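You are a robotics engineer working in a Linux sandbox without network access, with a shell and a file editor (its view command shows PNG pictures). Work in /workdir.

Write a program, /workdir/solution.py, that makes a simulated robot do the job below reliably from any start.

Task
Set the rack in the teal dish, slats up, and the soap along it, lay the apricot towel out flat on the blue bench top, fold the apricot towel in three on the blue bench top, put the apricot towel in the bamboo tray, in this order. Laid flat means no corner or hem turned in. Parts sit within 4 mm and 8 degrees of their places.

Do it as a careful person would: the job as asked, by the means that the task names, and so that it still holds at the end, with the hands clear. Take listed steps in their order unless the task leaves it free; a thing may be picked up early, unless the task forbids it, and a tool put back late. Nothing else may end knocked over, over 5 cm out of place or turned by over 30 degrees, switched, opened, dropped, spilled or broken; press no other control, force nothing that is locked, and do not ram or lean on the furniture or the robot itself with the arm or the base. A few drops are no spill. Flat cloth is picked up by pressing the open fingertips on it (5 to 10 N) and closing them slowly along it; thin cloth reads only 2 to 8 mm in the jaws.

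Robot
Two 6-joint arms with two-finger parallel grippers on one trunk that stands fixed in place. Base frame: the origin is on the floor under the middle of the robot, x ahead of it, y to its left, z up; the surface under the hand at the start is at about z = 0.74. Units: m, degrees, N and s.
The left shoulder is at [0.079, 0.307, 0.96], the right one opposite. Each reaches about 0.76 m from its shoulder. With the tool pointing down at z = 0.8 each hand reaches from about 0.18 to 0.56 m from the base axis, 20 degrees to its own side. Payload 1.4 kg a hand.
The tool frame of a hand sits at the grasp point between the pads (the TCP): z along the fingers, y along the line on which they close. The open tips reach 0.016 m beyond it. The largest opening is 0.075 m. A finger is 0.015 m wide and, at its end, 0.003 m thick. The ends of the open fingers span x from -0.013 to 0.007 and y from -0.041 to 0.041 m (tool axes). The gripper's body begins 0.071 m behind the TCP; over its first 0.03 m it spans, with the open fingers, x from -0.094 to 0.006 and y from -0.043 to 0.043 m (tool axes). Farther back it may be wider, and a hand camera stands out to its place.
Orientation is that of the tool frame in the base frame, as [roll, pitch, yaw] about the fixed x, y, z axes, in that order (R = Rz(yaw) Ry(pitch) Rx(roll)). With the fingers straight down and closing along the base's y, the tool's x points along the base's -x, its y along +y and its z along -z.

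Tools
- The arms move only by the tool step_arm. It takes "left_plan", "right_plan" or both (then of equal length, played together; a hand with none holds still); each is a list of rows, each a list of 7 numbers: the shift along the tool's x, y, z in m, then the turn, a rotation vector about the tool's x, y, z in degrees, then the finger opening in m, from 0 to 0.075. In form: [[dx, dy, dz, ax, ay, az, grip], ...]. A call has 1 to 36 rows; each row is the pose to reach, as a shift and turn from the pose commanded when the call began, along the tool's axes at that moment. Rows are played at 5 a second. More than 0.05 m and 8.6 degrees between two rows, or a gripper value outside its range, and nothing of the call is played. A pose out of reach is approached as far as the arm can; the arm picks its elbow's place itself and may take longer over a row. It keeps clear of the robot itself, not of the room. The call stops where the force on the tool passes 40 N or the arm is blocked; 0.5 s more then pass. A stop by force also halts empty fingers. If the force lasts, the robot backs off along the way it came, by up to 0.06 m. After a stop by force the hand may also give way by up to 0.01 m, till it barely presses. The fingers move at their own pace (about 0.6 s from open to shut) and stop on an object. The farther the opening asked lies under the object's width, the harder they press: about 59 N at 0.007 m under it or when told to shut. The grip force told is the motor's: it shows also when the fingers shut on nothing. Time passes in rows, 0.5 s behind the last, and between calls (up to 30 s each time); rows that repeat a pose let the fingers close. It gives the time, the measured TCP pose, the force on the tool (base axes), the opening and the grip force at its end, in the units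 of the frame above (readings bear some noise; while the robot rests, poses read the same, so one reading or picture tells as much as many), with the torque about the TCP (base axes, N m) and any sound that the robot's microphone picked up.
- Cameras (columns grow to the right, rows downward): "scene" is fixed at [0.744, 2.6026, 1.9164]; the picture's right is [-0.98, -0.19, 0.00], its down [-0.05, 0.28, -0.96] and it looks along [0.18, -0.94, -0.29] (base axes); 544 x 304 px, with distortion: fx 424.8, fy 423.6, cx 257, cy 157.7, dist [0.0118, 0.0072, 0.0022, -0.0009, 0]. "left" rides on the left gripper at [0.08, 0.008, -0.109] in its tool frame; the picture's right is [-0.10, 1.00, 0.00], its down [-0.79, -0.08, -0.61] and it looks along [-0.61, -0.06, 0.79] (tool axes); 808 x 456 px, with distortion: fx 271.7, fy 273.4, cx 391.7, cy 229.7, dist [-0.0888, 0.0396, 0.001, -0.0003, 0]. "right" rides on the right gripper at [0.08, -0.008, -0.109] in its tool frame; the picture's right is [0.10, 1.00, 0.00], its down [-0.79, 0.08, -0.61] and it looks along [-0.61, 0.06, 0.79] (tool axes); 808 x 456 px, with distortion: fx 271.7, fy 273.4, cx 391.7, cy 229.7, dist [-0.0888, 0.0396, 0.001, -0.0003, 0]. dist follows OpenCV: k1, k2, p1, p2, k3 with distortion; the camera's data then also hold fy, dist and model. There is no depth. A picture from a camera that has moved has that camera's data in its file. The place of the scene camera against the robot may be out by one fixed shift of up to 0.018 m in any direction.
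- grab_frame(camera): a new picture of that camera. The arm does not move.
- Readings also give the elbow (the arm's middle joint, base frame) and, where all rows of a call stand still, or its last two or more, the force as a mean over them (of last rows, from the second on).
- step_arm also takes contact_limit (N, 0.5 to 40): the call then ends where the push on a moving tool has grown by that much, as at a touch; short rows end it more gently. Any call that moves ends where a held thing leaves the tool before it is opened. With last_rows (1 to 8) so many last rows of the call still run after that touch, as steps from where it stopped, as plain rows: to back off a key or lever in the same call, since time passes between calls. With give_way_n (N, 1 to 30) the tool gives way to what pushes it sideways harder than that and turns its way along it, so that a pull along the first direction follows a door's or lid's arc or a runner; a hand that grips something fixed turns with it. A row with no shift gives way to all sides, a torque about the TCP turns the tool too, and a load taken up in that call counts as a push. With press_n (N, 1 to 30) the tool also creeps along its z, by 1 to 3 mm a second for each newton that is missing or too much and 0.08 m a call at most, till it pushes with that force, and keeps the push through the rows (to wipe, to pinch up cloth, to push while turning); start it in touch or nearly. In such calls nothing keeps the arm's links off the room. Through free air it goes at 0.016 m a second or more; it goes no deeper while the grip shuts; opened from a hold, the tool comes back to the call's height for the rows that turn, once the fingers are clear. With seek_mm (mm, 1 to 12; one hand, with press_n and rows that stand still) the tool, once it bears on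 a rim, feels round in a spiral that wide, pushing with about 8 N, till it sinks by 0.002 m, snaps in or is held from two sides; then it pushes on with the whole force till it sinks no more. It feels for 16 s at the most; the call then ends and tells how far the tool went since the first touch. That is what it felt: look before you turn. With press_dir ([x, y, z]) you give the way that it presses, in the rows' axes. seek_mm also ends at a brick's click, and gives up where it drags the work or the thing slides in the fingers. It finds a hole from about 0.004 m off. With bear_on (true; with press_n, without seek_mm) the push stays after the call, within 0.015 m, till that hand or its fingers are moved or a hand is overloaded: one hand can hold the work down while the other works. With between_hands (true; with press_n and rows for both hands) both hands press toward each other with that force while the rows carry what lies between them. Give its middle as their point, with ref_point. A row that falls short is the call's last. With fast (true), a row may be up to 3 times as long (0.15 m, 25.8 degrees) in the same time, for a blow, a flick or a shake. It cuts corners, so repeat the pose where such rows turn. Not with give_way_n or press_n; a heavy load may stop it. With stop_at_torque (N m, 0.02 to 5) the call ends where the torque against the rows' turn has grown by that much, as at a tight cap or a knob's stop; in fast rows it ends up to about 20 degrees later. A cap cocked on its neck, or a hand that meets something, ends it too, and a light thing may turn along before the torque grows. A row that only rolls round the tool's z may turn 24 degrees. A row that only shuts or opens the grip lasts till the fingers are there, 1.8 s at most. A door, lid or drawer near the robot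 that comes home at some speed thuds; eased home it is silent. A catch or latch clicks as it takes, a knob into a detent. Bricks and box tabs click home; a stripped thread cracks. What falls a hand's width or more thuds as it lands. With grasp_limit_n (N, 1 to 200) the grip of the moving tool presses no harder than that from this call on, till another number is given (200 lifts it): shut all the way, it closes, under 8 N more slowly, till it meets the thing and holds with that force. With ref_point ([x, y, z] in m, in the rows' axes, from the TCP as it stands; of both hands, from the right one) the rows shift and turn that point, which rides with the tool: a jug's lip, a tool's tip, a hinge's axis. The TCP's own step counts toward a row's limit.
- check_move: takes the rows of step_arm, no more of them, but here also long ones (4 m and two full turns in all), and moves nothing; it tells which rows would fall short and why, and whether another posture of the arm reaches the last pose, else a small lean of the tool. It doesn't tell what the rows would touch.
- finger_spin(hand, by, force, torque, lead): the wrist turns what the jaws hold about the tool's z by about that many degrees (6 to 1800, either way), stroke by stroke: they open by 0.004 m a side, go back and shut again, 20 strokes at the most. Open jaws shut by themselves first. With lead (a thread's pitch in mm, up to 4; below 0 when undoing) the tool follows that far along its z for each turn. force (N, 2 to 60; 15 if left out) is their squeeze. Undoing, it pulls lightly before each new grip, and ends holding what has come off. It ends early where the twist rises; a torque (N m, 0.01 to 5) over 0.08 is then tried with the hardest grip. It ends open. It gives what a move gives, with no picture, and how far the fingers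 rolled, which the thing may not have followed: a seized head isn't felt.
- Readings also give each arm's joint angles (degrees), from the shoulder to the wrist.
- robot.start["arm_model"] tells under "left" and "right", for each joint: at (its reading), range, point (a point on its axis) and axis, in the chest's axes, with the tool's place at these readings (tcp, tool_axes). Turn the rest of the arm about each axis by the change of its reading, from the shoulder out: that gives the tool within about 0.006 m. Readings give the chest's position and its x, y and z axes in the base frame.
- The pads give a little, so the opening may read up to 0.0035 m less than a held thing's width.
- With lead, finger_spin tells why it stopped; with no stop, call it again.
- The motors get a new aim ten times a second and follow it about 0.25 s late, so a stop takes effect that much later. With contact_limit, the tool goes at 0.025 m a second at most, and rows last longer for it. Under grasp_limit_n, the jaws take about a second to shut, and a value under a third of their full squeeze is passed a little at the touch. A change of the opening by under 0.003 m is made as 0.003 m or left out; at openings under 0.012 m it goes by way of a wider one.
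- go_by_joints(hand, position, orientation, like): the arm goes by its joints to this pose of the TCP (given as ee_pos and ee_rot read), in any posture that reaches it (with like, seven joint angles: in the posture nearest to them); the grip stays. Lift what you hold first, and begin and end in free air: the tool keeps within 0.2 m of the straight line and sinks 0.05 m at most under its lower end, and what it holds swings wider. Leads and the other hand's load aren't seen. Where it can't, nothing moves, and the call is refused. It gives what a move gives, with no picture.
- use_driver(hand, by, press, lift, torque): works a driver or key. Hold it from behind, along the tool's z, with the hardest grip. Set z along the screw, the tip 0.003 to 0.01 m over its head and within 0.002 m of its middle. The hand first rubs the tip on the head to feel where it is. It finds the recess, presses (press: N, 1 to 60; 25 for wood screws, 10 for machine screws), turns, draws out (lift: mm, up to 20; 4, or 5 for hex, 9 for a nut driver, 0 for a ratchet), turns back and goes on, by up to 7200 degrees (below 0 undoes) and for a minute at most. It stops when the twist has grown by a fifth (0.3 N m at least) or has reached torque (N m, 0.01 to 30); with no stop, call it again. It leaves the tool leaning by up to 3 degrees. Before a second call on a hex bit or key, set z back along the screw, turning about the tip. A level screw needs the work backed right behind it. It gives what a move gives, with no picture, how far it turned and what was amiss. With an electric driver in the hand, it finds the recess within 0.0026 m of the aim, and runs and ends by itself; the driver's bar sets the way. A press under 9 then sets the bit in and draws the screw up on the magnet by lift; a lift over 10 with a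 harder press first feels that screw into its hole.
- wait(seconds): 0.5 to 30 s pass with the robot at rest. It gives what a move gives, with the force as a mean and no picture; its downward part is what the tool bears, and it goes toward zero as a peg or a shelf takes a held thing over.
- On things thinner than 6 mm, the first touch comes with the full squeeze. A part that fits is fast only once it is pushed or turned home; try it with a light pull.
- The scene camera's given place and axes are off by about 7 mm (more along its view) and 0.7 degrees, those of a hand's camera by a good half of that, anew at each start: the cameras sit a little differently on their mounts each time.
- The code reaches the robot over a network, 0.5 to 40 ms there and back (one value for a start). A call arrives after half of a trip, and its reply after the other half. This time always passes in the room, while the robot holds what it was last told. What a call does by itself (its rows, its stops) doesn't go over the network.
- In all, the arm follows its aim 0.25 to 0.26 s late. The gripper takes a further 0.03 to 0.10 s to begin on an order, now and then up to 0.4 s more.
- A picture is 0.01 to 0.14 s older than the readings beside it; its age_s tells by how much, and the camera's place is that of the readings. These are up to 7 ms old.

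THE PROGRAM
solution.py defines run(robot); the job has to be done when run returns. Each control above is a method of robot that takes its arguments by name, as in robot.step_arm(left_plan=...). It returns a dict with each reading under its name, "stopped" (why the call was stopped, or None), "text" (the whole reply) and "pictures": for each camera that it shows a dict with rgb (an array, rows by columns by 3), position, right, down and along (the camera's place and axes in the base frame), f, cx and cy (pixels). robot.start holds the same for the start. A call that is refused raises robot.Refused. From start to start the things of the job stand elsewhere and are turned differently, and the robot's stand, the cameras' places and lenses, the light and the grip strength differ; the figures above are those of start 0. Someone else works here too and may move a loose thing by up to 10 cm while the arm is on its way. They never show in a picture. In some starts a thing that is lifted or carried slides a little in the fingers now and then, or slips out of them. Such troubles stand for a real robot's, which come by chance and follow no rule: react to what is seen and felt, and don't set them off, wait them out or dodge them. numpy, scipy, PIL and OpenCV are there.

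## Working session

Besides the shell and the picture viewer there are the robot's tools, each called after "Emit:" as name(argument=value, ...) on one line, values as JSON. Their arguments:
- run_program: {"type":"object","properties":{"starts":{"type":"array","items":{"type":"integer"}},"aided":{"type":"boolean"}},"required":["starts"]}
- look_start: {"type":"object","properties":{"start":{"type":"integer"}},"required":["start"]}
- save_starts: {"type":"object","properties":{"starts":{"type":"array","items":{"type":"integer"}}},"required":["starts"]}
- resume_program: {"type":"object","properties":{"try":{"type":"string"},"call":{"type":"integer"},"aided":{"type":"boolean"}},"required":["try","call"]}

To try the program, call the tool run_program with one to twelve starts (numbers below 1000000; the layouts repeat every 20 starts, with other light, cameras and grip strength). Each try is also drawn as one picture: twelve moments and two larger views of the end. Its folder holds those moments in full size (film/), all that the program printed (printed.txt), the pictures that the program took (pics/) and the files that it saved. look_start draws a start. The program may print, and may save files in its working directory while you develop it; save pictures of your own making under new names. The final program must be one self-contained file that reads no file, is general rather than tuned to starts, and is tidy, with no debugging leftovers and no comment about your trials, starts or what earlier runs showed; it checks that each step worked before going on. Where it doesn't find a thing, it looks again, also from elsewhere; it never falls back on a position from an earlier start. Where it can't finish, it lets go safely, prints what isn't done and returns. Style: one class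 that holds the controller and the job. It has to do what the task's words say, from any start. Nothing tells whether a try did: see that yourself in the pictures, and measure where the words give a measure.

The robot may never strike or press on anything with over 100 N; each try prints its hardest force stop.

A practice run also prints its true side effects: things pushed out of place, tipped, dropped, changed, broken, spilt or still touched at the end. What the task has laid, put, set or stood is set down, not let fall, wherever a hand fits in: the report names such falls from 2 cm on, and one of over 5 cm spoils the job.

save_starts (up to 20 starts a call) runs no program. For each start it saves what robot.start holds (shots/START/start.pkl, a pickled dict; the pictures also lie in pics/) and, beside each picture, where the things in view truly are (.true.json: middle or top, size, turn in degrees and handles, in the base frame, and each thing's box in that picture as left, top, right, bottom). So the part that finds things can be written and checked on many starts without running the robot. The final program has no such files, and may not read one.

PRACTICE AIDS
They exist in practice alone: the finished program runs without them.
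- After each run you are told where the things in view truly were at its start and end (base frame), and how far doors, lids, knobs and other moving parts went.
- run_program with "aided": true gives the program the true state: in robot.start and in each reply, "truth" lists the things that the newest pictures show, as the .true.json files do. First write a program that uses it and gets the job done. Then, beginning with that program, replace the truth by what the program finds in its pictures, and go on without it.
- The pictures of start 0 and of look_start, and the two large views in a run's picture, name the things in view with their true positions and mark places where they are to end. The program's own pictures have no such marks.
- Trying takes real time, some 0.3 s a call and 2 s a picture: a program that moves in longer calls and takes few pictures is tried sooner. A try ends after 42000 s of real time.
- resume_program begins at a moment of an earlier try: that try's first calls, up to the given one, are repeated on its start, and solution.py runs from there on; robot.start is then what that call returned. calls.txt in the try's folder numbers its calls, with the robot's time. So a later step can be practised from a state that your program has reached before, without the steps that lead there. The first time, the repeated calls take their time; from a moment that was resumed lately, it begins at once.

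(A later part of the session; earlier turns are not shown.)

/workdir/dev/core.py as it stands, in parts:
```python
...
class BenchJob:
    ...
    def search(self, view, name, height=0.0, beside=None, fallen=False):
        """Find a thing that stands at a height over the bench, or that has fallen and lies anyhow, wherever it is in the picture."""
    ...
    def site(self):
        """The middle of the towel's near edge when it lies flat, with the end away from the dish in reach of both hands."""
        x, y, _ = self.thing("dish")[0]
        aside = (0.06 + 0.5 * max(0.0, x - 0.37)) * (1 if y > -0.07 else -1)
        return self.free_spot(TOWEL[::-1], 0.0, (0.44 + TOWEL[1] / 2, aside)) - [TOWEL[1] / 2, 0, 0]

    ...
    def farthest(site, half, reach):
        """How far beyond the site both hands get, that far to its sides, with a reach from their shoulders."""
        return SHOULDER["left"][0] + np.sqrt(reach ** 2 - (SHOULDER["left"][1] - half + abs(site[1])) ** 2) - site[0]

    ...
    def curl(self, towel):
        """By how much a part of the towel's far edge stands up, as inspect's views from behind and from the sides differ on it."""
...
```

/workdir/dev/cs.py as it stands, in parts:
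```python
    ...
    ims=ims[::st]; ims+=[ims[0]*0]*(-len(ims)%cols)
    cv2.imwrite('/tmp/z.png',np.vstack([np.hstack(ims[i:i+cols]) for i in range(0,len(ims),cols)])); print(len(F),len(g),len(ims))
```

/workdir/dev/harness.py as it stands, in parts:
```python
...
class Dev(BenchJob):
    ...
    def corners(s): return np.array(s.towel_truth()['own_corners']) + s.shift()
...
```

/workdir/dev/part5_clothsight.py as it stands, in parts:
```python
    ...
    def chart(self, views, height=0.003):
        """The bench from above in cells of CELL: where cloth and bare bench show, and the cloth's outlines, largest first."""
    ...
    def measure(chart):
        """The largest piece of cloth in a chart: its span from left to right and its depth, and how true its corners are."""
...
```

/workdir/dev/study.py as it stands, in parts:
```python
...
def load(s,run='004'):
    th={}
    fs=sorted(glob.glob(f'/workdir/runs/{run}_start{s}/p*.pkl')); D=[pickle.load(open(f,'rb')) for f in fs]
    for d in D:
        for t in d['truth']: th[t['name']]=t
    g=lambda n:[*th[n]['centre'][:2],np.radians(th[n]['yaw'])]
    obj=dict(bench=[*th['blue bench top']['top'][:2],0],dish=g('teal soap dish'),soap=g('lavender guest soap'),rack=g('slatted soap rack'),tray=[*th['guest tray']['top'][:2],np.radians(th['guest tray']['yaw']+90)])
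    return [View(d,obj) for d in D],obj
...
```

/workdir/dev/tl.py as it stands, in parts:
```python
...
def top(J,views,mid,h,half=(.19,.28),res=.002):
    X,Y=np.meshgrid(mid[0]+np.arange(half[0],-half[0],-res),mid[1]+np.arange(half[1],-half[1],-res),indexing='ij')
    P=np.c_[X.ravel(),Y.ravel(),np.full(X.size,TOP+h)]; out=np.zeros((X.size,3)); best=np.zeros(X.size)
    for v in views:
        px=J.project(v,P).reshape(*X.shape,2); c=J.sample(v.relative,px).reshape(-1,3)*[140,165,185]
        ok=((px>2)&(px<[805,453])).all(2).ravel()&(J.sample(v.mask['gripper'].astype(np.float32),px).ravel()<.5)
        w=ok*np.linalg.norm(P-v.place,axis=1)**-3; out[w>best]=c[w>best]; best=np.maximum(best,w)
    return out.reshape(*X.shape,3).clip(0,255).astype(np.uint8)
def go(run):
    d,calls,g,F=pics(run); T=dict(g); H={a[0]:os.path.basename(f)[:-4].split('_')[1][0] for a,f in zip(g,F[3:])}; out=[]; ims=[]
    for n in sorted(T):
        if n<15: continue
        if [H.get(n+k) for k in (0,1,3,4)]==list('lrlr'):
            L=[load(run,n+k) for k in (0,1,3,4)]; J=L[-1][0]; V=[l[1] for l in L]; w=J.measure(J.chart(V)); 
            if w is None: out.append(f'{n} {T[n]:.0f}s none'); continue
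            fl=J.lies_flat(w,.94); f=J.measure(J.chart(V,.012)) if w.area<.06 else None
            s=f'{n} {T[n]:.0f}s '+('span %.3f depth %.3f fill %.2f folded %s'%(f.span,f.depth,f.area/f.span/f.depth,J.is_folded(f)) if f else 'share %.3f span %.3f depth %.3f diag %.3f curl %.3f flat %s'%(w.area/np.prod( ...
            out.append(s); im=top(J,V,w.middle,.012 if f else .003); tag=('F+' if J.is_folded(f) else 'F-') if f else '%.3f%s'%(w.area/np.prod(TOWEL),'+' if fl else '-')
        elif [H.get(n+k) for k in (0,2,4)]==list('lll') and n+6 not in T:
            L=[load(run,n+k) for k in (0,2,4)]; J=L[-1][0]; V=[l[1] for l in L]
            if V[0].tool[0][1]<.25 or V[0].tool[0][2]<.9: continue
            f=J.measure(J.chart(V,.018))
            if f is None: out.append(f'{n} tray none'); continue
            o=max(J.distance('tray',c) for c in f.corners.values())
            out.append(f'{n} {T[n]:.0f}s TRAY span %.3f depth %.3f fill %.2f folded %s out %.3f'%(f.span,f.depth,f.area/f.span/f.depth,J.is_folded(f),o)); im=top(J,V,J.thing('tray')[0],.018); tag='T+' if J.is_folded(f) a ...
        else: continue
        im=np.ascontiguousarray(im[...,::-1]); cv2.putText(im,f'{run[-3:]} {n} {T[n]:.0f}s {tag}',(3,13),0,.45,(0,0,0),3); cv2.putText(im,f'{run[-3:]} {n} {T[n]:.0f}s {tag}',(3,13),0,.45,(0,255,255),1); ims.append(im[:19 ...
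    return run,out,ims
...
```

```bash
cd /workdir/dev; cat part7_fold.py; cat part4_cloth.py
```

```text
    # ------------------------------------------------------------------ folding

    def end_corners(self, towel, hand, pull=0.0):
        """The near and the far corner of the flat towel's end on a hand's side, once the near one is pulled toward the robot."""
        swing = rot(2, SIDE[hand] * np.degrees(pull / 0.65))
        near, far = (towel.corners[i, SIDE[hand]] for i in (-1, 1))
        return [(near - pull * towel.ahead + swing @ (place - near), heading(swing @ (-i * towel.ahead - SIDE[hand] * towel.across)), 0.1)
                for place, i in ((near, -1), (far, 1))]

    def pull_for(self, towel, hand):
        """How far an end has to be pulled by the other hand till the hand on its side reaches its far corner; None if it can't."""
        hem = heading(towel.ahead)
        for pull in np.arange(0.0, 0.115, 0.01):
            near, far = self.end_corners(towel, hand, pull)
            if not self.corner_pose(OTHER[hand], near, hem):
                return None
            if self.corner_pose(hand, far, hem):
                return pull
        return None

    def pull_corner(self, hand, point):
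        """Draw a held corner to a point, as low as can be with the wrist out of the other arm's way."""
        poses = ((at(point, height), facing(yaw * SIDE[hand], tilt))
                 for height in (0.02, 0.035, 0.05, 0.065, 0.08) for tilt in (48, 42) for yaw in (-40, -30, -50, -70))
        tip, axes = next((pose for pose in poses if self.can_be(hand, pose[0] - pose[1] @ TIP, pose[1])), (point, self.pose(hand)[1]))
        self.rise([hand], tip[2] - TOP)
        self.move(hand, tip - axes @ TIP, axes, pace=0.012, hold=1)

    def take_end(self, towel):
        """Pinch up both corners of one end of the flat towel; gives the hand that has the far one, or None."""
        pulls = {hand: self.pull_for(towel, hand) for hand in HANDS}
        hand = min((hand for hand in HANDS if pulls[hand] is not None), key=pulls.get, default=None)
        self.note("pulls", pulls)
        if hand is None:
            return None
        puller, hem = OTHER[hand], heading(towel.ahead)
        near, far = self.end_corners(towel, hand)[0], self.end_corners(towel, hand, pulls[hand])[1]
        self.move(hand, *self.air_pose(hand, at(far[0] - 0.13 * towel.ahead + 0.14 * SIDE[hand] * towel.across, 0.19), 18), OPEN)
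        if not self.take_corner(puller, [near], near[0], 0.01, hem):
            return None
        start, error = self.tip(puller), np.zeros(3)
        for pull in max(0.0, pulls[hand] - 0.02) + np.arange(0.0, 0.05, 0.015):
            self.pull_corner(puller, start - pull * towel.ahead)
            place, inward, leg = self.end_corners(towel, hand, pull + 0.015)[1]
            far = place + error, inward, leg
            seen = self.same_corner(self.corners_in(self.chart([self.look(hand)])), far, 0.05)
            self.note("corners", [seen] if seen else [])
            far = seen or far
            error = far[0] - place
            if self.corner_pose(hand, (far[0] + 0.004 * towel.ahead, *far[1:]), hem):
                break
        if self.has_cloth(puller) and self.take_corner(hand, [far], far[0], 0.01, hem):
            return hand
        self.let_go([puller])
        return None

    def lead_end(self, hand, half, legs):
        """Lead the end that the hands hold, one hand by its far corner, along legs (points, skew, speed); tells whether both hold on."""
        for middles, skew, speed in legs:
            attitudes = {h: self.edge_attitude(h, middles[-1] + half * SIDE[h] * rot(2, skew)[:, 1], skew) for h in HANDS}
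            if abs(skew) > 60:
                attitudes[OTHER[hand]] = 50, 10 * SIDE[hand], 0  # keeps the wrist that reaches across from the other arm
            if not self.lead_edge(middles, attitudes, speed, half, skew):
                return False
            self.note("stroke")
        return True

    def fold(self, towel):
        """Lift the flat towel by one end and lower it to and fro, so that it lies in three layers; gives its measures, or None.

        The second and the third layer are steered over where the first one is seen to have landed.
        """
        hand = self.take_end(towel)
        if hand is None:
            return None
        side, half = SIDE[hand], min(self.apart() / 2 + 0.004, TOWEL[1] / 2 - 0.02)
        start, skew = (self.tip("left") + self.tip("right")) / 2, -15.0 * side
        stack = self.free_spot((TOWEL[0] / 3 + 0.02, TOWEL[1] + 0.02), skew, (0.56, -0.02 * side))
        ahead, aside = rot(2, skew)[:, 0], side * rot(2, skew)[:, 1]
        peeled, over = at(start + [0.02, -0.1 * side, 0.0], 0.28), stack + 0.017 * aside  # the free end hangs toward the near corner
        self.note("end", round(half, 3), stack)
        if not self.lead_end(hand, half, (
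                ([at(start, 0.07), at(start + [0.015, -0.025 * side, 0.0], 0.11)], -84 * side, 0.11),
                ([peeled], -65 * side, 0.13),
                ([at((peeled + stack) / 2, 0.43)], -45 * side, 0.13),
                ([at(over + 0.02 * ahead, 0.48)], skew, 0.11),
                ([at(over + 0.06 * ahead, 0.455)], skew, 0.08),
                ([at(over + 0.06 * ahead, 0.435), at((over + stack) / 2 - 0.078 * ahead, 0.315)], skew, 0.09))):
            return None
        chart, expected = self.chart([self.look(OTHER[hand])]), stack + 0.015 * ahead + TOWEL[1] / 2 * aside
        edges = [self.edge_near(chart, expected + shift * aside, aside) for shift in (0.0, -0.04)]
        stack = stack + next((edge for edge in edges if edge is not None), expected) - expected
        self.note("first", stack, ahead, aside, (stack + 0.015 * ahead + TOWEL[1] / 2 * aside - expected) @ aside)
        if not self.lead_end(hand, half, (([at(stack + 0.067 * ahead, 0.165)], skew, 0.09),
                                          ([at(stack - 0.05 * ahead, 0.045), at(stack - 0.062 * ahead, 0.028)], skew, 0.09))):
            return None
        self.let_go(HANDS, 0.035)
        self.note("stroke")
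        towel = self.inspect(stack, TOWEL[0] / 3, 0.012)
        return towel if self.is_folded(towel) else None

    def is_folded(self, towel, margin=0.035, fill=0.93):
        """Whether the towel's outline is a neat rectangle of its width by a third of its length; the later, the less strictly."""
        if towel is None:
            return False
        short, long = sorted((towel.span, towel.depth))
        late = self.reading["time_s"] / PATIENCE
        margin, fill = margin + 0.02 * late ** 2, fill - 0.12 * late ** 3
        return abs(short - TOWEL[0] / 3) < 0.04 and abs(long - TOWEL[1]) < margin and towel.area > fill * short * long

    # ------------------------------------------------------------------ into the tray

    def carry_stack(self, points, yaw, speed=0.1):
        """Lead the left hand with the folded towel along points; tells whether it holds on."""
        roll = np.clip(yaw - heading(points[-1] - SHOULDER["left"]), -104, 104)
        self.sweep({"left": points}, {"left": (0, roll, 0)}, speed)
        return self.has_cloth("left")

    def take_stack(self, towel, inset):
        """Pinch the folded towel that far from its left end and lift it there; gives the hand's yaw if all layers came along.

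        The hand leans, so that the outer finger stands on the bench and sweeps up the lowest layer too.
        """
        hand, end = "left", towel.middle + towel.across * towel.span / 2
        pose = self.pinch_pose(hand, end - inset * towel.across, heading(towel.across))
        self.make_room(OTHER[hand])
        end = pose and self.edge_near(self.hover(hand, pose[0] + [0, 0, 0.02], pose[1]), end, towel.across)
        pose = None if end is None else self.pinch_pose(hand, end - inset * towel.across, heading(towel.across))
        if pose is None:
            return None
        axes = turn(-11 * towel.ahead) @ pose[1]
        place = end - inset * towel.across - axes @ TIP
        if self.pinch(hand, place, axes, 0.07, 9, 0.03, -0.02 * towel.across) and self.width(hand) > 0.006:
            start, yaw = self.tip(hand), wrap(heading(pose[1][:, 1]) - 90)
            self.carry_stack([at(start, 0.05), at(start - 0.08 * towel.across, 0.135)], yaw)
            chart = self.chart([self.look(hand)])
            spots = [end - i * towel.across + j * towel.ahead for i in (0.025, 0.035, 0.045) for j in np.arange(0.0, 0.06, 0.01)]
            self.note("stack", inset, self.width(hand), self.cells(chart, chart.cloth, spots).mean().round(2))
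            if self.cells(chart, chart.cloth, spots).mean() < 0.4 and self.has_cloth(hand):
                return yaw
            self.carry_stack([at(start, 0.04), at(start, 0.02)], yaw)
        self.note("thin", inset, self.width(hand))
        self.let_go([hand], 0.04)
        return None

    def put_in_tray(self, towel):
        """Carry the folded towel by one end and lay it in the tray; tells whether it lies there."""
        hand = "left"
        self.views_of({hand: self.thing("tray")[0]}, 0.17, 0.22, 5)
        for inset in (0.03, 0.026, 0.03, 0.026):
            yaw = self.take_stack(towel, inset)
            if yaw is not None:
                break
            towel = self.inspect(towel.middle, TOWEL[0] / 3, 0.012)
            if not self.is_folded(towel, 0.04, 0.91):
                return False
        else:
            return False
        held = self.carry_stack([at(self.tip(hand) - 0.02 * towel.across, 0.33)], yaw) and self.lay_in_tray(towel, yaw)
        self.let_go([hand], 0.04)
        return held and self.in_tray()

    def lay_in_tray(self, towel, yaw):
        """Lower the hanging stack into the tray, and once more if its free end lands aside; tells whether the hand holds on.

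        The free end touches down at the far rim while the hand comes back, so that its corners trail and aren't turned in.
        """
        place, axes = self.thing("tray")
        axes = rot(2, wrap(heading(axes[:, 0]), 180))
        turned = yaw + heading(axes[:, 0]) + 90 - heading(towel.ahead)
        steps = np.array([(0.185, 0.32), (0.185, 0.275), (0.13, 0.24), (0.06, 0.19), (-0.015, 0.13), (-0.07, 0.07), (-0.088, 0.04),
                          (-0.088, 0.022)])
        asides, back = np.array([0.007, 0.018]), []
        for _ in range(3):
            lower = [at(place + axes @ [ahead, np.interp(ahead, (-0.07, 0.075), asides), 0.0], up) for ahead, up in steps]
            legs = (back + lower[:1], 0.1), (lower[1:-2], 0.08), (lower[-2:], 0.08)
            if not all(self.carry_stack(points, turned, speed) for points, speed in legs):
                return False
            expected = place + axes @ [0.065, towel.depth / 2 + 0.007, 0.0]
            edge = self.edge_near(self.chart([self.look("left")], 0.016), expected, axes[:, 1], on_bench=False)
            stray = 0.0 if edge is None else (edge - expected) @ axes[:, 1]
            self.note("down", edge is not None, round(stray, 4), asides)
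            if abs(stray) < 0.026:
                break
            asides, back = asides + np.sign(stray) * np.array([0.005, -0.025]), lower[:1:-1]
        return True

    def pleated(self, view, towel):
        """Whether a pleat or a hem runs along the middle of the stack in the tray, as a thin dark or light line."""
        half = towel.span / 2 - 0.045
        along, aside = np.meshgrid(np.arange(-0.1, 0.1, CELL), np.arange(-0.05, 0.051, CELL), indexing="ij")
        points = at(towel.middle, 0.018) + along[..., None] * towel.ahead + aside[..., None] * towel.across
        pixels = self.project(view, points.reshape(-1, 3)).reshape(*along.shape, 2)
        shade = np.log(self.sample(view.relative[..., 1], pixels))
        line = np.abs(cv2.GaussianBlur(shade, (0, 0), 3, sigmaY=2) - cv2.GaussianBlur(shade, (0, 0), 0.6, sigmaY=2)) > 0.04
        hidden = self.sample(view.mask["gripper"].astype(np.float32), pixels).any(1)
        return ((line & (np.abs(aside) < half)).any(1) & ~hidden).mean() > 0.5

    def in_tray(self):
        """Whether the towel lies folded inside the tray."""
        place = self.thing("tray")[0]
        views = [view for back, aside in ((0.2, -0.04), (0.19, 0.05), (0.06, 0.0))
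                 for view in self.views_of({"left": place + [0, aside, 0]}, back, 0.23, 0)]
        towel = self.measure(self.chart(views, 0.018))
        self.note("inspect", towel)
        return (self.is_folded(towel, 0.042, 0.92) and all(self.distance("tray", at(p, 0.0)) < 0.006 for p in towel.chart.outlines[0])
                and not (self.pleated(views[-1], towel) and self.reading["time_s"] < 0.6 * PATIENCE))

    # ------------------------------------------------------------------ handling cloth

    def obstacle_height(self, point, margin):
        """Height of what stands on the bench within a margin of a point; of the basket and the tray, their rims."""
        gaps = {name: self.distance(name, point) for name in STANDING}
        return max(STANDING[name] * (gap < margin and (name == "dish" or gap > -margin - 0.005)) for name, gap in gaps.items())

    def can_be(self, hand, place, axes):
        """Whether the arm reaches a TCP pose with its camera clear of the bench and what stands on it."""
        camera = place + axes @ CAMERA_BODY
        return self.slack(hand, place, axes) > 3 and camera[2] - TOP - self.obstacle_height(camera, 0.035) > CAMERA_CLEAR

    def pinch_pose(self, hand, tip, along=None):
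        """The easiest TCP pose with both fingertips level at a point, closing along a heading if it can."""
        radial, best = heading(tip - SHOULDER[hand]), (np.inf, None)
        for swing in sorted(np.arange(-90, 91, 7.5), key=abs):
            cost = 0.2 * abs(swing) + (0.0 if along is None else abs(wrap(radial + swing + 90 - along, 180)))
            for tilt in np.arange(0, min(43, best[0] - cost), 3):
                axes = facing(radial + swing, tilt)
                place = tip - axes @ TIP
                if all(self.slack(hand, place + [0, 0, up], axes) > 3 for up in (0.0, 0.04)):
                    if self.can_be(hand, place, axes):
                        best = cost + tilt, (place, axes)
                    break
        return best[1]

    def air_pose(self, hand, tip, least=0.0, roll=0.0, lean=0.0):
        """TCP pose with the fingertips at a point, tilted outward by least or by as much as the reach needs."""
        best, tilt = None, least
        while tilt < 104:
            axes = rot(2, heading(tip - SHOULDER[hand])) @ rot(1, -tilt) @ rot(0, lean) @ rot(2, roll) @ DOWN
            room = self.slack(hand, tip - axes @ TIP, axes, joints=5)
            if best is None or room > best[0]:
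                best = room, tip - axes @ TIP, axes
            if room > 10:
                break
            tilt += np.clip((10 - room) / 4, 0.4, 6.0)
        return best[1:]

    @staticmethod
    def attitude(hand, place, axes):
        """The tilt, roll and lean of a TCP pose, as air_pose takes them."""
        local = rot(2, -heading(place + axes @ TIP - SHOULDER[hand])) @ axes @ DOWN
        pitch, lean, roll = Rotation.from_matrix(local).as_euler("YXZ", degrees=True)
        return np.array([-pitch, roll, lean])

    def sweep(self, paths, attitudes, speed=0.15):
        """Lead one or both hands' fingertips along equally many points each, starting and ending gently."""
        lines = {hand: np.array([self.tip(hand), *path]) for hand, path in paths.items()}
        legs = np.max([np.linalg.norm(np.diff(line, axis=0), axis=1) for line in lines.values()], 0)
        marks = np.r_[0, np.cumsum(legs + 1e-6)]
        changes = {hand: (self.attitude(hand, *self.pose(hand)), np.array(attitudes[hand], float)) for hand in paths}
        count = int(max(marks[-1] / speed * 5, *(np.abs(b - a).max() / 7 for a, b in changes.values()))) + 5
        pace = np.minimum(1.0, np.minimum(np.arange(count) + 0.5, np.arange(count)[::-1] + 0.5) / 5)
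        along = np.cumsum(pace) / pace.sum() * marks[-1]
        rows = {}
        for hand, line in lines.items():
            tips = np.stack([np.interp(along, marks, line[:, k]) for k in range(3)], 1)
            start, end = changes[hand]
            rows[hand] = [(*self.air_pose(hand, tip, *(start + (end - start) * part)), self.grip[hand])
                          for tip, part in zip(tips, np.minimum(1.0, along / min(marks[-1], 0.4)))]
        return self.play_rows(rows, yielding=all(self.hold.values()))

    def press(self, hand, openings, force, slide):
        """Press the fingertips down while they go through these openings and slide by a shift along the bench."""
        axes = self.pose(hand)[1]
        plan = [[float(v) for v in (*(axes.T @ slide * (i + 1) / len(openings)), 0, 0, 0, opening)] for i, opening in enumerate(openings)]
        if self.step(**{hand + "_plan": plan}, press_n=force, press_dir=[float(v) for v in -axes[2]], grasp_limit_n=200):
            self.set_grip([hand], openings[-1])
        self.grip[hand], self.lead[hand] = float(openings[-1]), np.zeros(6)

    def pinch(self, hand, place, axes, opening=0.05, force=7, pile=0.006, slide=0.0):
        """Pinch up cloth that lies up to pile high under a TCP pose, from just above; tells whether it is in the jaws."""
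        self.move(hand, place + [0, 0, pile + 0.004], axes, opening, pace=0.015)
        back = axes[:, 2] * [-1, -1, 0]  # a leaning hand gives the other way as it presses
        for attempt in range(3):
            before = self.tip(hand)[2]
            self.press(hand, [opening] * 8, force, back * (0.0 if attempt else 0.01))
            if self.tip(hand)[2] < max(TOP + min(pile, 0.016) + 0.004, before - 0.003 if attempt else 0.0):
                break
        if self.tip(hand)[2] > TOP + pile + 0.006:
            return False
        self.press(hand, [*np.arange(opening - 0.006, 0.0115, -0.006), 0.0], force, 0.02 * back + slide)
        self.move(hand, self.pose(hand)[0] + [0, 0, 0.035], pace=0.015)
        return self.has_cloth(hand)

    def has_cloth(self, hand):
        return 0.0009 < self.width(hand) < 0.026 and self.grip[hand] == 0.0

    def let_go(self, hands, opening=OPEN):
        """Open hands and draw them up and back out of the cloth; sideways too, where it hung over a hand."""
        self.set_grip(hands, opening, 3)
        paths, attitudes = {}, {}
        for hand in hands:
            place, axes = self.pose(hand)
            aside = np.zeros(3) if self.hold[hand] in ("flat", None) else axes[:, 0] * [0, 0.06, 0]
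            clear = self.tip(hand) + aside - 0.025 * axes[:, 2] + [0, 0, 0.025]
            paths[hand], attitudes[hand] = [clear, clear + [-0.03, 0.015 * SIDE[hand], 0.05]], self.attitude(hand, place, axes)
            self.hold[hand] = None
        self.sweep(paths, attitudes, 0.13)

    def take_from_basket(self):
        """Pinch the towel up out of its basket, off its middle so that one corner will hang lowest."""
        hand = "right"
        if "basket" not in self.found:
            self.find("basket", hand)
        self.park([OTHER[hand]])
        for attempt in range(8):
            place, axes = self.thing("basket")
            ways = sorted((axes @ [i, j, 0] for i in (-1, 1) for j in (-1, 1)),
                          key=lambda way: way[0] - 2 * way[1])
            way = ways[attempt // 2]
            pose = self.pinch_pose(hand, place + 0.035 * way, heading(way) + 90)
            if pose is None:
                continue
            self.rise([hand], 0.1)
            self.follow({hand: [(pose[0] + [0, 0, up], pose[1], 0.052) for up in (0.11, 0.07)]}, hold=1)
            self.look(hand)
            if np.linalg.norm(self.thing("basket")[0] - place) > 0.012:
                continue
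            if self.pinch(hand, *pose, 0.052, pile=0.024):
                self.hold[hand] = "anywhere"
                self.on_bench.discard("basket")
                self.sweep({hand: [at(self.tip(hand), 0.08), at(place, 0.2), at(place, 0.47), at(HANG[hand], HANG_HEIGHT)]},
                           {hand: (0, SIDEWAYS[hand], 0)}, 0.16)
                return
            self.set_grip([hand], OPEN)

    def lowest_end(self, view, hung, near):
        """How the lowest end of a towel that hangs from a point shows, taken to lie as far off as the point near.

        Gives the ray to its tip, and the width and middle of its lowest few centimetres.
        """
        mask = cv2.morphologyEx(view.mask["towel"].astype(np.uint8), cv2.MORPH_OPEN, np.ones((2, 2), np.uint8))
        contours = [c[:, 0] for c in cv2.findContours(mask, cv2.RETR_EXTERNAL, cv2.CHAIN_APPROX_NONE)[0]
                    if cv2.contourArea(c) > 150]
        if not contours:
            return None
        ways = (self.rays(view, np.vstack(contours)) * view.scale + view.shift) @ view.axes.T
        ahead = unit((near - view.place) * [1, 1, 0])
        points = view.place + ways * ((near - view.place) @ ahead / np.maximum(ways @ ahead, 1e-3))[:, None]
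        points = points[(np.linalg.norm((points - hung)[:, :2], axis=1) < 0.16) & (np.abs(hung[2] - points[:, 2] - 0.36) < 0.2)]
        if len(points) < 30:
            return None
        tip = points[points[:, 2] < points[:, 2].min() + 0.002].mean(0)
        sideways = np.cross([0, 0, 1], ahead)
        across = (points - tip)[points[:, 2] < tip[2] + 0.04] @ sideways
        across = across[np.abs(across) < 0.07]
        return SimpleNamespace(ray=(view.place, tip), width=np.ptp(across), yaw=heading(tip - view.place),
                               aside=sideways * np.clip((across.min() + across.max()) / 2, -0.02, 0.02))

    @staticmethod
    def crossing(rays):
        """The point nearest to some rays, each through two points, and how far it is from each."""
        across = [np.eye(3) - np.outer(unit(b - a), unit(b - a)) for a, b in rays]
        point = np.linalg.solve(sum(across), sum(m @ a for m, (a, _) in zip(across, rays)))
        return point, np.array([np.linalg.norm(m @ (point - a)) for m, (a, _) in zip(across, rays)])

    def sight_corner(self, hand):
        """Look at the hanging towel's lowest corner from all sides that the hand reaches: (corner, sightings)."""
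        holder = OTHER[hand]
        hung = self.tip(holder)
        radial, corner, sights = heading(hung - SHOULDER[hand]), at(hung, 0.17), []
        self.rise([hand], 0.15)
        for swing in (35, 13, -10, -32, -55):
            yaw = radial + swing * SIDE[hand]
            back, tilt = (0.14, 62) if sights else (0.17, 52)
            middle = at((corner + hung) / 2, np.clip(corner[2] - TOP, 0.09, 0.3) + 0.06)
            if self.move(hand, middle - back * rot(2, yaw)[:, 0], facing(yaw, tilt), OPEN, hold=1):
                break
            sight = self.lowest_end(self.look(hand), hung, corner)
            while not sights and self.has_cloth(holder):
                drop = min(0.1 if sight is None else sight.ray[1][2] - TOP - 0.18, hung[2] - TOP - 0.42)
                if drop < 0.07:
                    break
                self.sweep({holder: [hung - [0, 0, drop]]}, {holder: self.attitude(holder, *self.pose(holder))}, 0.1)
                hung = self.tip(holder)
                sight = self.lowest_end(self.look(hand), hung, corner)
            if not self.has_cloth(holder):
                return None, []
            if sight:
                sights.append(sight)
                corner = self.crossing([s.ray for s in sights[-3:]])[0] if len(sights) > 1 else sight.ray[1]
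                if np.linalg.norm((corner - hung)[:2]) > 0.15:
                    corner = sight.ray[1]
        if len(sights) < 3:
            return None, []
        while True:
            corner, misses = self.crossing([s.ray for s in sights])
            if misses.max() < 0.01 or len(sights) == 3:
                return corner, sorted(sights, key=lambda sight: sight.width)
            del sights[misses.argmax()]

    def take_lowest(self, hand):
        """Take the lowest corner of the towel that hangs from the other hand, as nearly edge on as can be."""
        corner, sights = self.sight_corner(hand)
        for attempt, sight in enumerate(sights[:3]):
            yaw, hung = sight.yaw, self.tip(OTHER[hand])
            ahead = rot(2, yaw)[:, 0]
            axes = next((a for a in (facing(yaw, tilt) for tilt in (85, 78, 72, 66, 58))
                         if all(self.can_be(hand, corner + [0, 0, 0.015] - back * ahead, a) for back in (0.0, 0.045, 0.09))), None)
            if axes is None or corner[2] < TOP + 0.075:
                continue
            now = self.pose(hand)[0]
            ring = [corner + [0, 0, 0.06] - 0.14 * rot(2, a)[:, 0] for a in np.linspace(heading(corner - now), yaw, 4)[1:]]
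            self.follow({hand: [(p, facing(heading(corner - p), 66), OPEN) for p in ring]
                        + [(corner + [0, 0, 0.015] - 0.09 * ahead, axes, OPEN)]}, hold=2)
            fresh = self.lowest_end(self.look(hand), hung, corner)
            if fresh is None or np.linalg.norm(fresh.ray[1] - corner) > 0.08 or fresh.ray[1][2] < TOP + 0.07:
                continue
            goal = fresh.ray[1] + fresh.aside + [0, 0, 0.015] + 0.004 * ahead
            self.note("fresh", fresh.ray[1], round(yaw), round(fresh.width, 3))
            self.follow({hand: [(goal - 0.06 * ahead, axes, None), (goal, axes, None)]}, pace=0.02, hold=1)
            self.set_grip([hand], 0.0, 4, grasp_limit_n=200)
            if self.has_cloth(hand) and self.width(hand) < (0.008 if attempt else 0.0055):
                self.hold[hand] = "hanging"
                return True
            self.set_grip([hand], OPEN, 2)
            self.move(hand, goal - 0.1 * ahead, axes, pace=0.025)
        return False
```

View /tmp/z1.png

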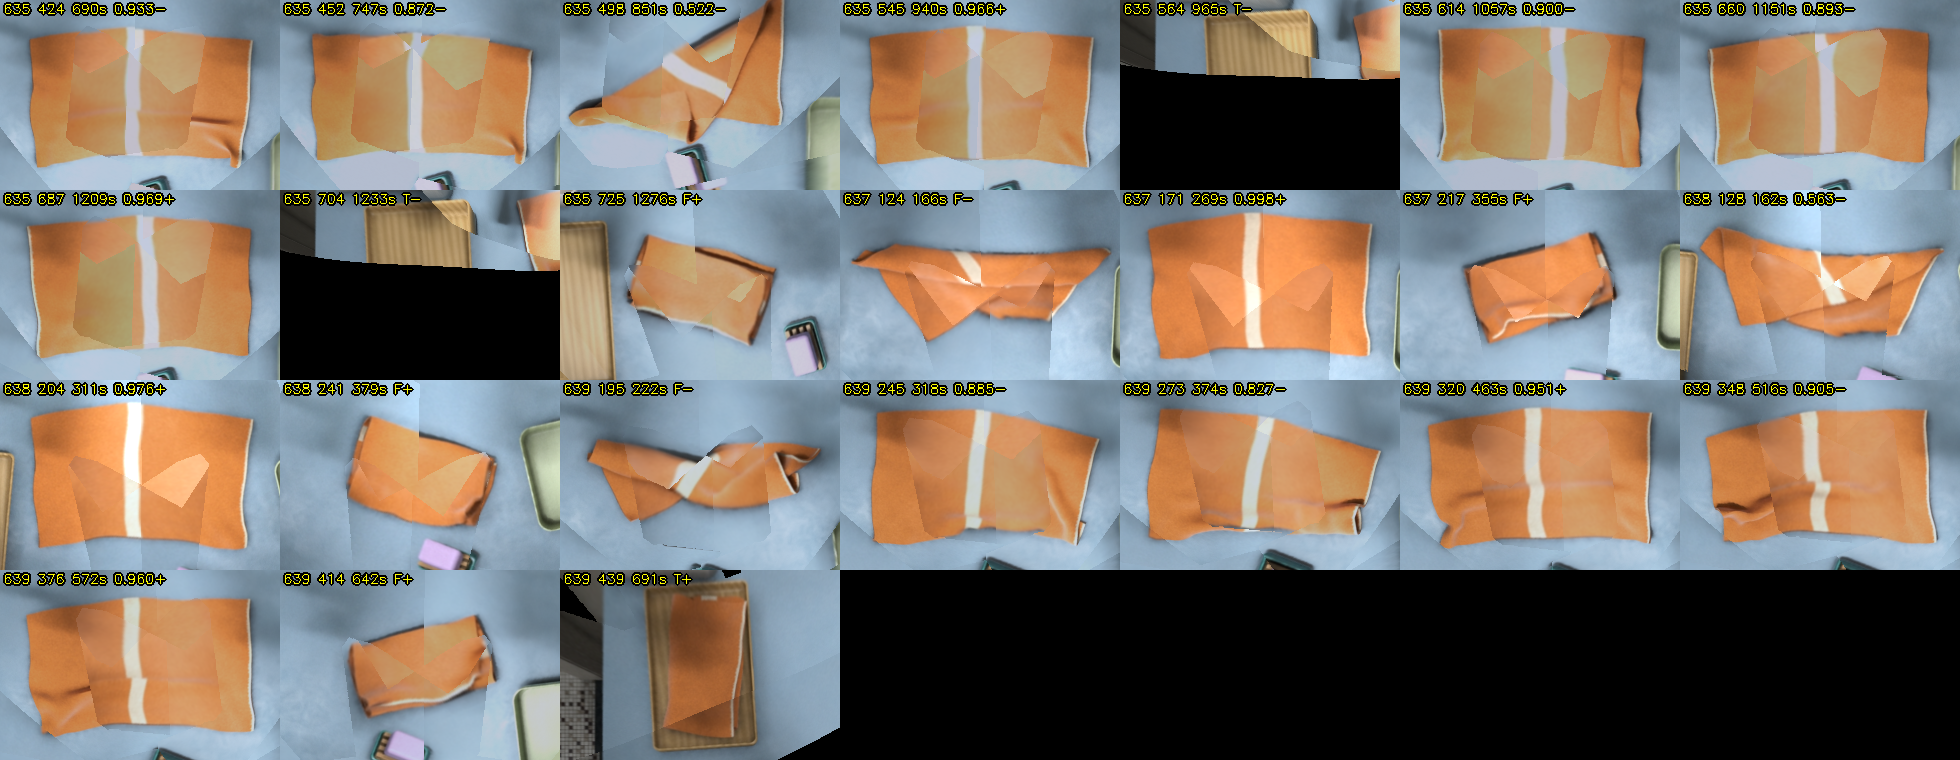

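```bash
cd /workdir/dev; export PYTHONPATH=$PYTHONPATH:.:/tmp; cat > /tmp/w1.py <<'P'
from tl import *
run=sys.argv[1]; ims=[]
for n in map(int,sys.argv[2:]):
    L=[load(run,n+k) for k in (0,1,3,4)]; J=L[-1][0]; V=[l[1] for l in L]; w=J.measure(J.chart(V)); s=J.site()
    print(n,'site',s.round(3),'far %.3f'%min(.37,J.farthest(s,.195,.77)),{k:(v-s)[:2].round(3).tolist() for k,v in w.corners.items()},'curl %.3f'%J.curl(w))
    row=[np.ascontiguousarray(top(J,[v],w.middle,.003,(.17,.24),.001)[...,::-1])[:340,:480] for v in V]
    cv2.putText(row[0],str(n),(3,15),0,.6,(0,0,0),2); ims.append(np.hstack(row))
cv2.imwrite('/tmp/z.png',np.vstack(ims))
P
python3 /tmp/w1.py 061_start635 242 298 452 545; sed -n 1,200p part5_clothsight.py | grep -n "def inspect" -A22
```

```text
242 site [ 0.5 -0.1  0.7] far 0.286 {(-1, -1): [0.016, -0.219], (-1, 1): [0.004, 0.199], (1, -1): [0.278, -0.223], (1, 1): [0.244, 0.225]} curl 0.003
298 site [ 0.5 -0.1  0.7] far 0.278 {(-1, -1): [0.003, -0.219], (-1, 1): [0.005, 0.205], (1, -1): [0.237, -0.227], (1, 1): [0.265, 0.217]} curl 0.002
452 site [ 0.5 -0.1  0.7] far 0.278 {(-1, -1): [-0.008, -0.198], (-1, 1): [0.0, 0.212], (1, -1): [0.218, -0.218], (1, 1): [0.252, 0.222]} curl 0.004
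545 site [ 0.5 -0.1  0.7] far 0.278 {(-1, -1): [0.006, -0.2], (-1, 1): [0.016, 0.226], (1, -1): [0.264, -0.208], (1, 1): [0.264, 0.24]} curl 0.002
118:    def inspect(self, middle, depth, height=0.003):
119-        """Measure the towel round a point with both hands' cameras: from behind, and from its sides.
120-
121-        A far corner that is curled under stands up, and from behind it looks as if it lay flat.
122-        """
123-        views = self.views_of({hand: middle + [-0.07, 0.16 * SIDE[hand], 0.0] for hand in HANDS}, 0.14, 0.3, 22)
124-        self.note("inspect0", self.measure(self.chart(views, height)))
125-        views += self.views_of({hand: middle + [0.3 * depth, 0.2 * SIDE[hand], 0.0] for hand in HANDS}, 0.0, 0.22, 30, True)
126-        towel = self.measure(self.chart(views, height))
127-        self.note("inspect", towel)
128-        return towel
```

View /tmp/z.png

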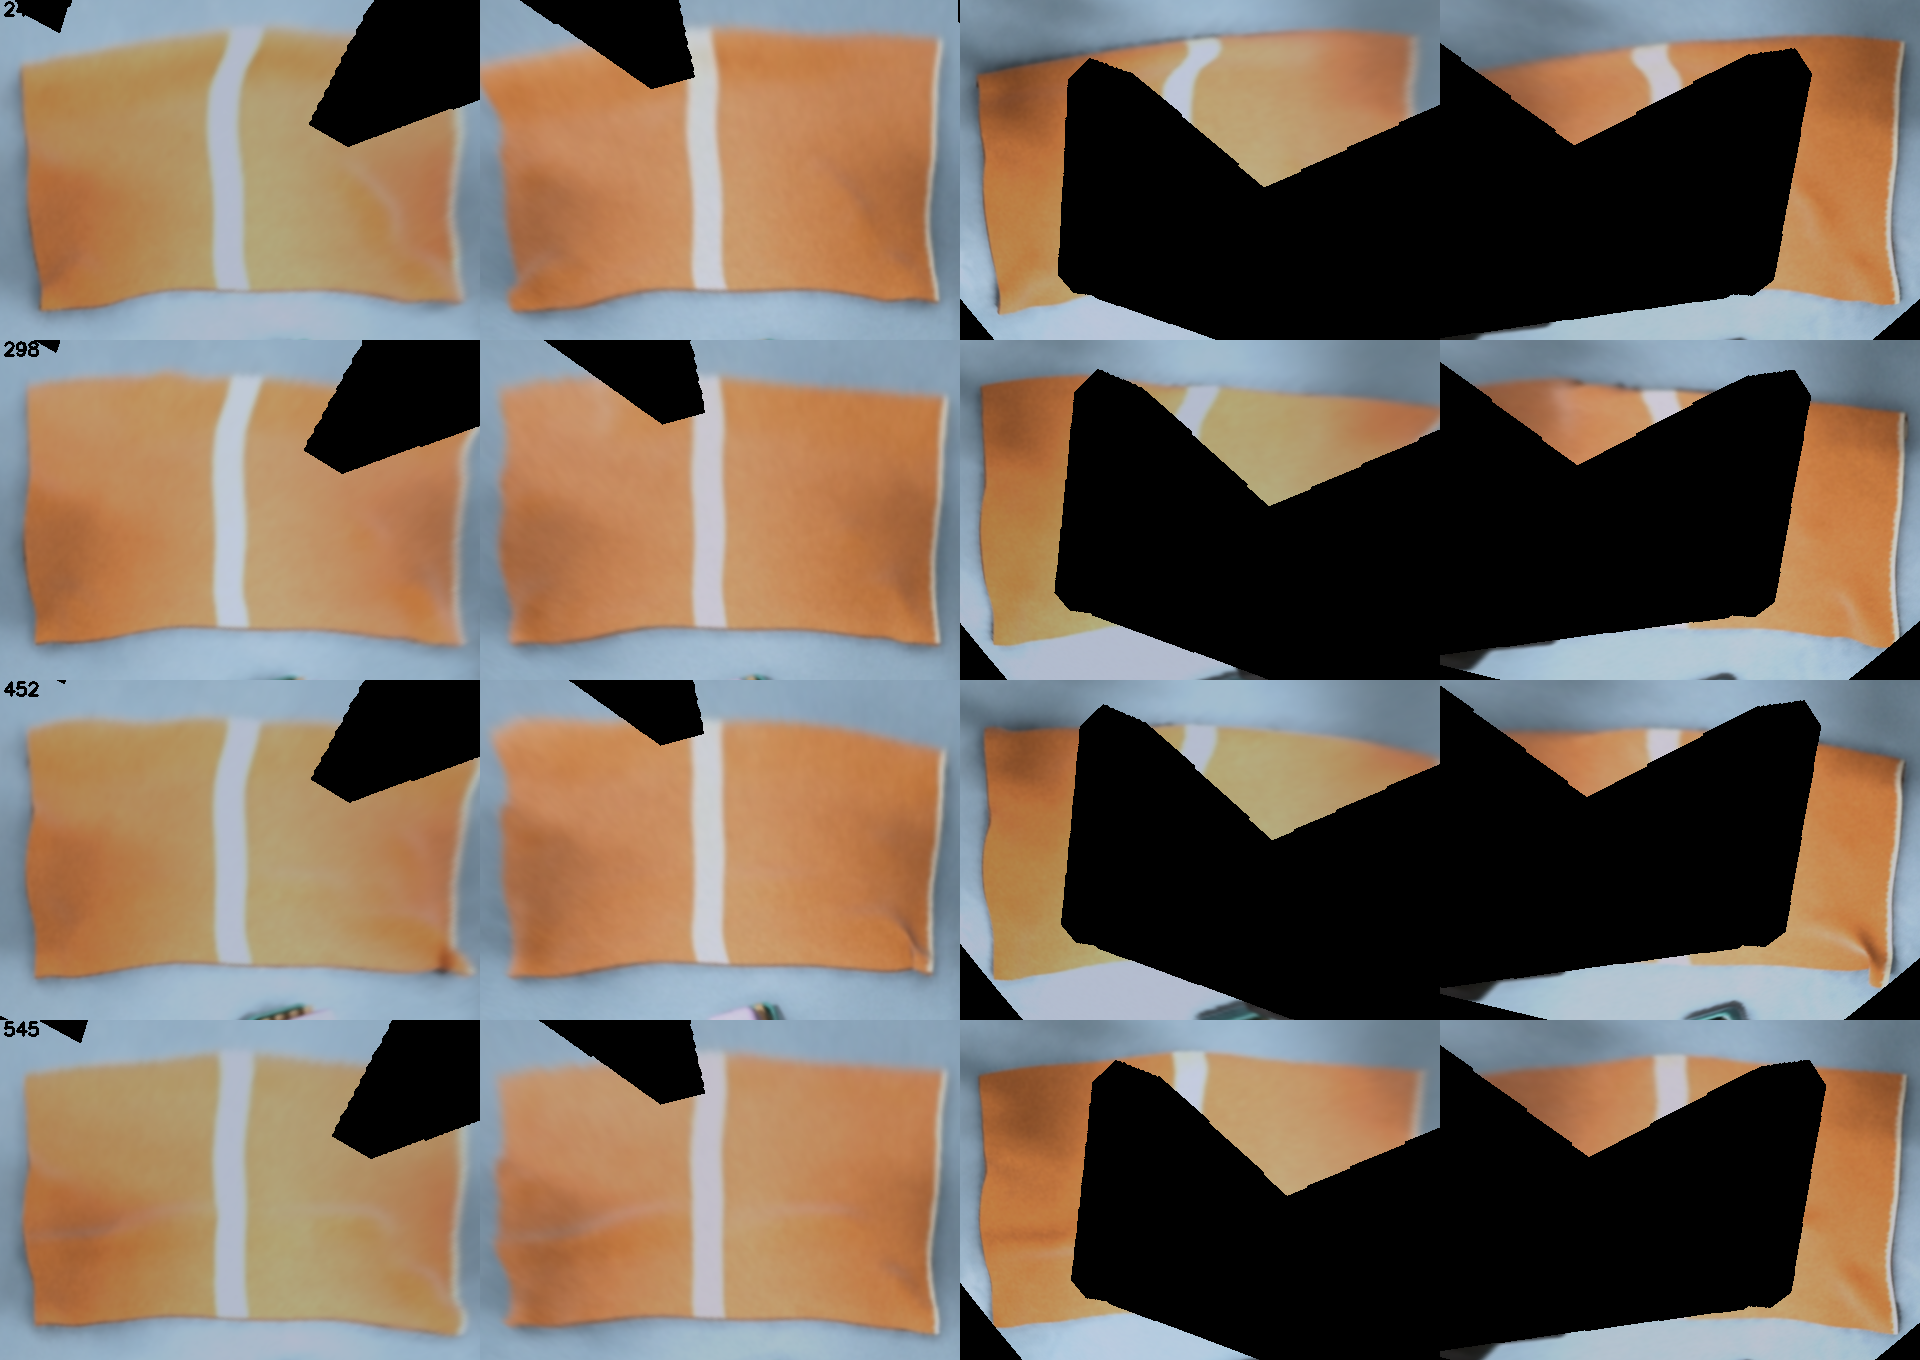

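```bash
cd /workdir/runs; ls 058_start600 | head; ls -d 0[45]* | cut -c1-3 | uniq -c | tr '\n' ' '; python3 - <<'P'
import glob,re,ast
import numpy as np
rows=[]
for f in sorted(glob.glob('/workdir/runs/0[345]*/log.txt')):
    for l in open(f):
        m=re.search(r'## inspect (\d+) mid \[\s*(\S+)\s+(\S+?)\s*\] yaw (\S+) span (\S+) depth (\S+) ext .*? area (\S+) diag .*TRUE (\S+) top (\d+) diag \d+ \d+ (\[\[.*?\]\])',l)
        if m:
            n,x,y,yaw,sp,dp,ar,tr,top,K=m.groups(); sp,dp,ar=float(sp),float(dp),float(ar)
            s,lg=sorted((sp,dp))
            if abs(s-.15)<.045 and abs(lg-.26)<.05 and ar/s/lg>.88:
                K=np.array(ast.literal_eval(K))[:,:2]; D=sorted(np.linalg.norm(K[i]-K[(i+1)%4]) for i in range(4))
                rows.append((f.split('/')[3],n,'tray' if float(y)>.3 else 'bench',round(ar/.117,3),tr,s,lg,round(ar/s/lg,2),top,[int(d) for d in D]))
for r in sorted(rows,key=lambda r:(r[2],r[3])): print(*r)
P
```

```text
calls.txt
film
film.png
p004_left.pkl
p005_right.pkl
p007_left.pkl
p008_right.pkl
p010_left.pkl
p011_right.pkl
p015_right.pkl
      8 040       8 041      12 042      12 044      12 045       1 047       1 048       1 049      12 050      12 052       6 054       1 055       1 056      12 057      12 058 044_start507 381 bench 0.342 0.34 0.162 0.274 0.9 46 [61, 166, 243, 247]
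031_start147 202 bench 0.344 0.35 0.152 0.282 0.94 46 [121, 142, 248, 264]
034_start147 204 bench 0.354 0.35 0.155 0.278 0.96 43 [121, 131, 240, 262]
035_start201 260 bench 0.36 0.36 0.157 0.281 0.95 35 [147, 148, 240, 262]
036_start147 204 bench 0.36 0.36 0.159 0.279 0.95 46 [130, 145, 253, 265]
037_start311 263 bench 0.362 0.36 0.161 0.281 0.94 40 [117, 134, 252, 264]
044_start504 260 bench 0.362 0.37 0.164 0.281 0.92 32 [152, 159, 250, 263]
044_start508 526 bench 0.363 0.36 0.157 0.279 0.97 34 [155, 156, 224, 264]
044_start517 439 bench 0.365 0.37 0.162 0.279 0.94 30 [136, 155, 250, 263]
037_start313 284 bench 0.367 0.37 0.157 0.284 0.96 33 [149, 150, 243, 264]
037_start309 222 bench 0.368 0.36 0.16 0.282 0.96 27 [142, 161, 245, 264]
044_start500 248 bench 0.368 0.36 0.159 0.282 0.96 38 [136, 148, 240, 264]
044_start503 295 bench 0.368 0.36 0.158 0.287 0.95 30 [145, 150, 241, 264]
044_start511 218 bench 0.368 0.36 0.16 0.283 0.95 33 [143, 153, 251, 265]
035_start209 290 bench 0.37 0.37 0.164 0.273 0.97 30 [147, 161, 243, 263]
035_start211 393 bench 0.373 0.38 0.171 0.276 0.92 51 [151, 152, 192, 265]
044_start511 481 bench 0.373 0.38 0.159 0.286 0.96 32 [151, 154, 253, 264]
035_start211 411 bench 0.374 0.38 0.171 0.277 0.92 51 [144, 151, 186, 261]
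035_start209 270 bench 0.376 0.38 0.165 0.278 0.96 39 [148, 161, 238, 264]
035_start211 429 bench 0.376 0.38 0.173 0.276 0.92 47 [150, 152, 186, 264]
037_start307 351 bench 0.379 0.37 0.161 0.299 0.92 46 [151, 168, 200, 265]
037_start317 251 bench 0.38 0.37 0.161 0.287 0.96 41 [125, 127, 215, 263]
030_start147 214 bench 0.382 0.38 0.168 0.281 0.95 49 [133, 161, 251, 265]
037_start306 353 bench 0.382 0.38 0.168 0.284 0.94 38 [123, 152, 225, 265]
035_start211 375 bench 0.383 0.39 0.173 0.276 0.94 44 [150, 157, 208, 264]
044_start506 646 bench 0.384 0.39 0.176 0.277 0.92 40 [87, 145, 252, 263]
037_start307 345 bench 0.385 0.37 0.16 0.307 0.92 46 [151, 168, 200, 265]
044_start505 380 bench 0.385 0.38 0.17 0.277 0.96 29 [149, 166, 248, 262]
035_start215 231 bench 0.387 0.4 0.166 0.286 0.95 33 [169, 170, 237, 264]
044_start501 303 bench 0.387 0.38 0.172 0.283 0.93 43 [94, 152, 249, 264]
044_start512 351 bench 0.388 0.38 0.174 0.286 0.91 30 [155, 172, 239, 264]
037_start305 321 bench 0.389 0.38 0.173 0.289 0.91 40 [128, 190, 249, 261]
035_start211 356 bench 0.395 0.39 0.171 0.283 0.95 34 [152, 156, 220, 264]
044_start502 465 bench 0.403 0.4 0.173 0.281 0.97 32 [158, 175, 234, 266]
033_start147 204 bench 0.406 0.41 0.175 0.29 0.94 29 [167, 180, 239, 263]
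035_start200 307 bench 0.411 0.41 0.175 0.288 0.95 35 [173, 177, 223, 260]
035_start202 223 bench 0.421 0.43 0.175 0.307 0.92 34 [163, 192, 230, 264]
035_start202 217 bench 0.424 0.43 0.174 0.31 0.92 34 [163, 192, 230, 264]
037_start305 343 tray 0.303 0.34 0.137 0.278 0.93 35 [80, 129, 236, 262]
044_start508 548 tray 0.319 0.32 0.15 0.265 0.94 44 [105, 134, 241, 245]
035_start215 253 tray 0.325 0.33 0.158 0.256 0.94 47 [125, 166, 212, 228]
044_start503 317 tray 0.329 0.35 0.157 0.264 0.93 33 [116, 146, 205, 264]
044_start500 276 tray 0.339 0.34 0.154 0.269 0.96 33 [123, 137, 210, 261]
044_start502 493 tray 0.339 0.34 0.153 0.278 0.93 42 [118, 143, 198, 261]
049_start504 284 tray 0.34 0.34 0.149 0.273 0.98 46 [132, 138, 253, 257]
037_start313 305 tray 0.341 0.37 0.144 0.285 0.97 31 [141, 152, 255, 262]
037_start311 285 tray 0.343 0.36 0.151 0.276 0.96 39 [104, 131, 260, 265]
044_start517 462 tray 0.346 0.36 0.149 0.278 0.98 37 [121, 134, 257, 262]
044_start504 288 tray 0.347 0.35 0.153 0.277 0.96 41 [129, 149, 192, 260]
037_start309 243 tray 0.348 0.36 0.156 0.274 0.95 41 [108, 127, 260, 265]
034_start147 239 tray 0.35 0.36 0.164 0.265 0.94 41 [86, 139, 249, 257]
044_start505 403 tray 0.35 0.35 0.158 0.27 0.96 40 [115, 173, 194, 250]
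044_start512 376 tray 0.354 0.35 0.157 0.276 0.96 38 [115, 119, 178, 259]
036_start147 226 tray 0.356 0.35 0.155 0.286 0.94 37 [111, 140, 207, 259]
044_start506 669 tray 0.356 0.36 0.17 0.266 0.92 59 [106, 141, 193, 255]
035_start209 310 tray 0.357 0.35 0.156 0.281 0.95 54 [116, 146, 193, 240]
035_start200 328 tray 0.358 0.38 0.168 0.263 0.95 38 [159, 161, 226, 254]
037_start306 374 tray 0.374 0.38 0.161 0.276 0.98 29 [105, 110, 257, 262]
035_start201 281 tray 0.379 0.36 0.16 0.288 0.96 39 [129, 139, 209, 264]
037_start317 272 tray 0.383 0.39 0.163 0.284 0.97 43 [89, 121, 241, 250]
044_start501 332 tray 0.385 0.39 0.165 0.28 0.97 33 [114, 130, 228, 257]
035_start209 316 tray 0.409 0.35 0.192 0.271 0.92 54 [116, 146, 193, 240]
```

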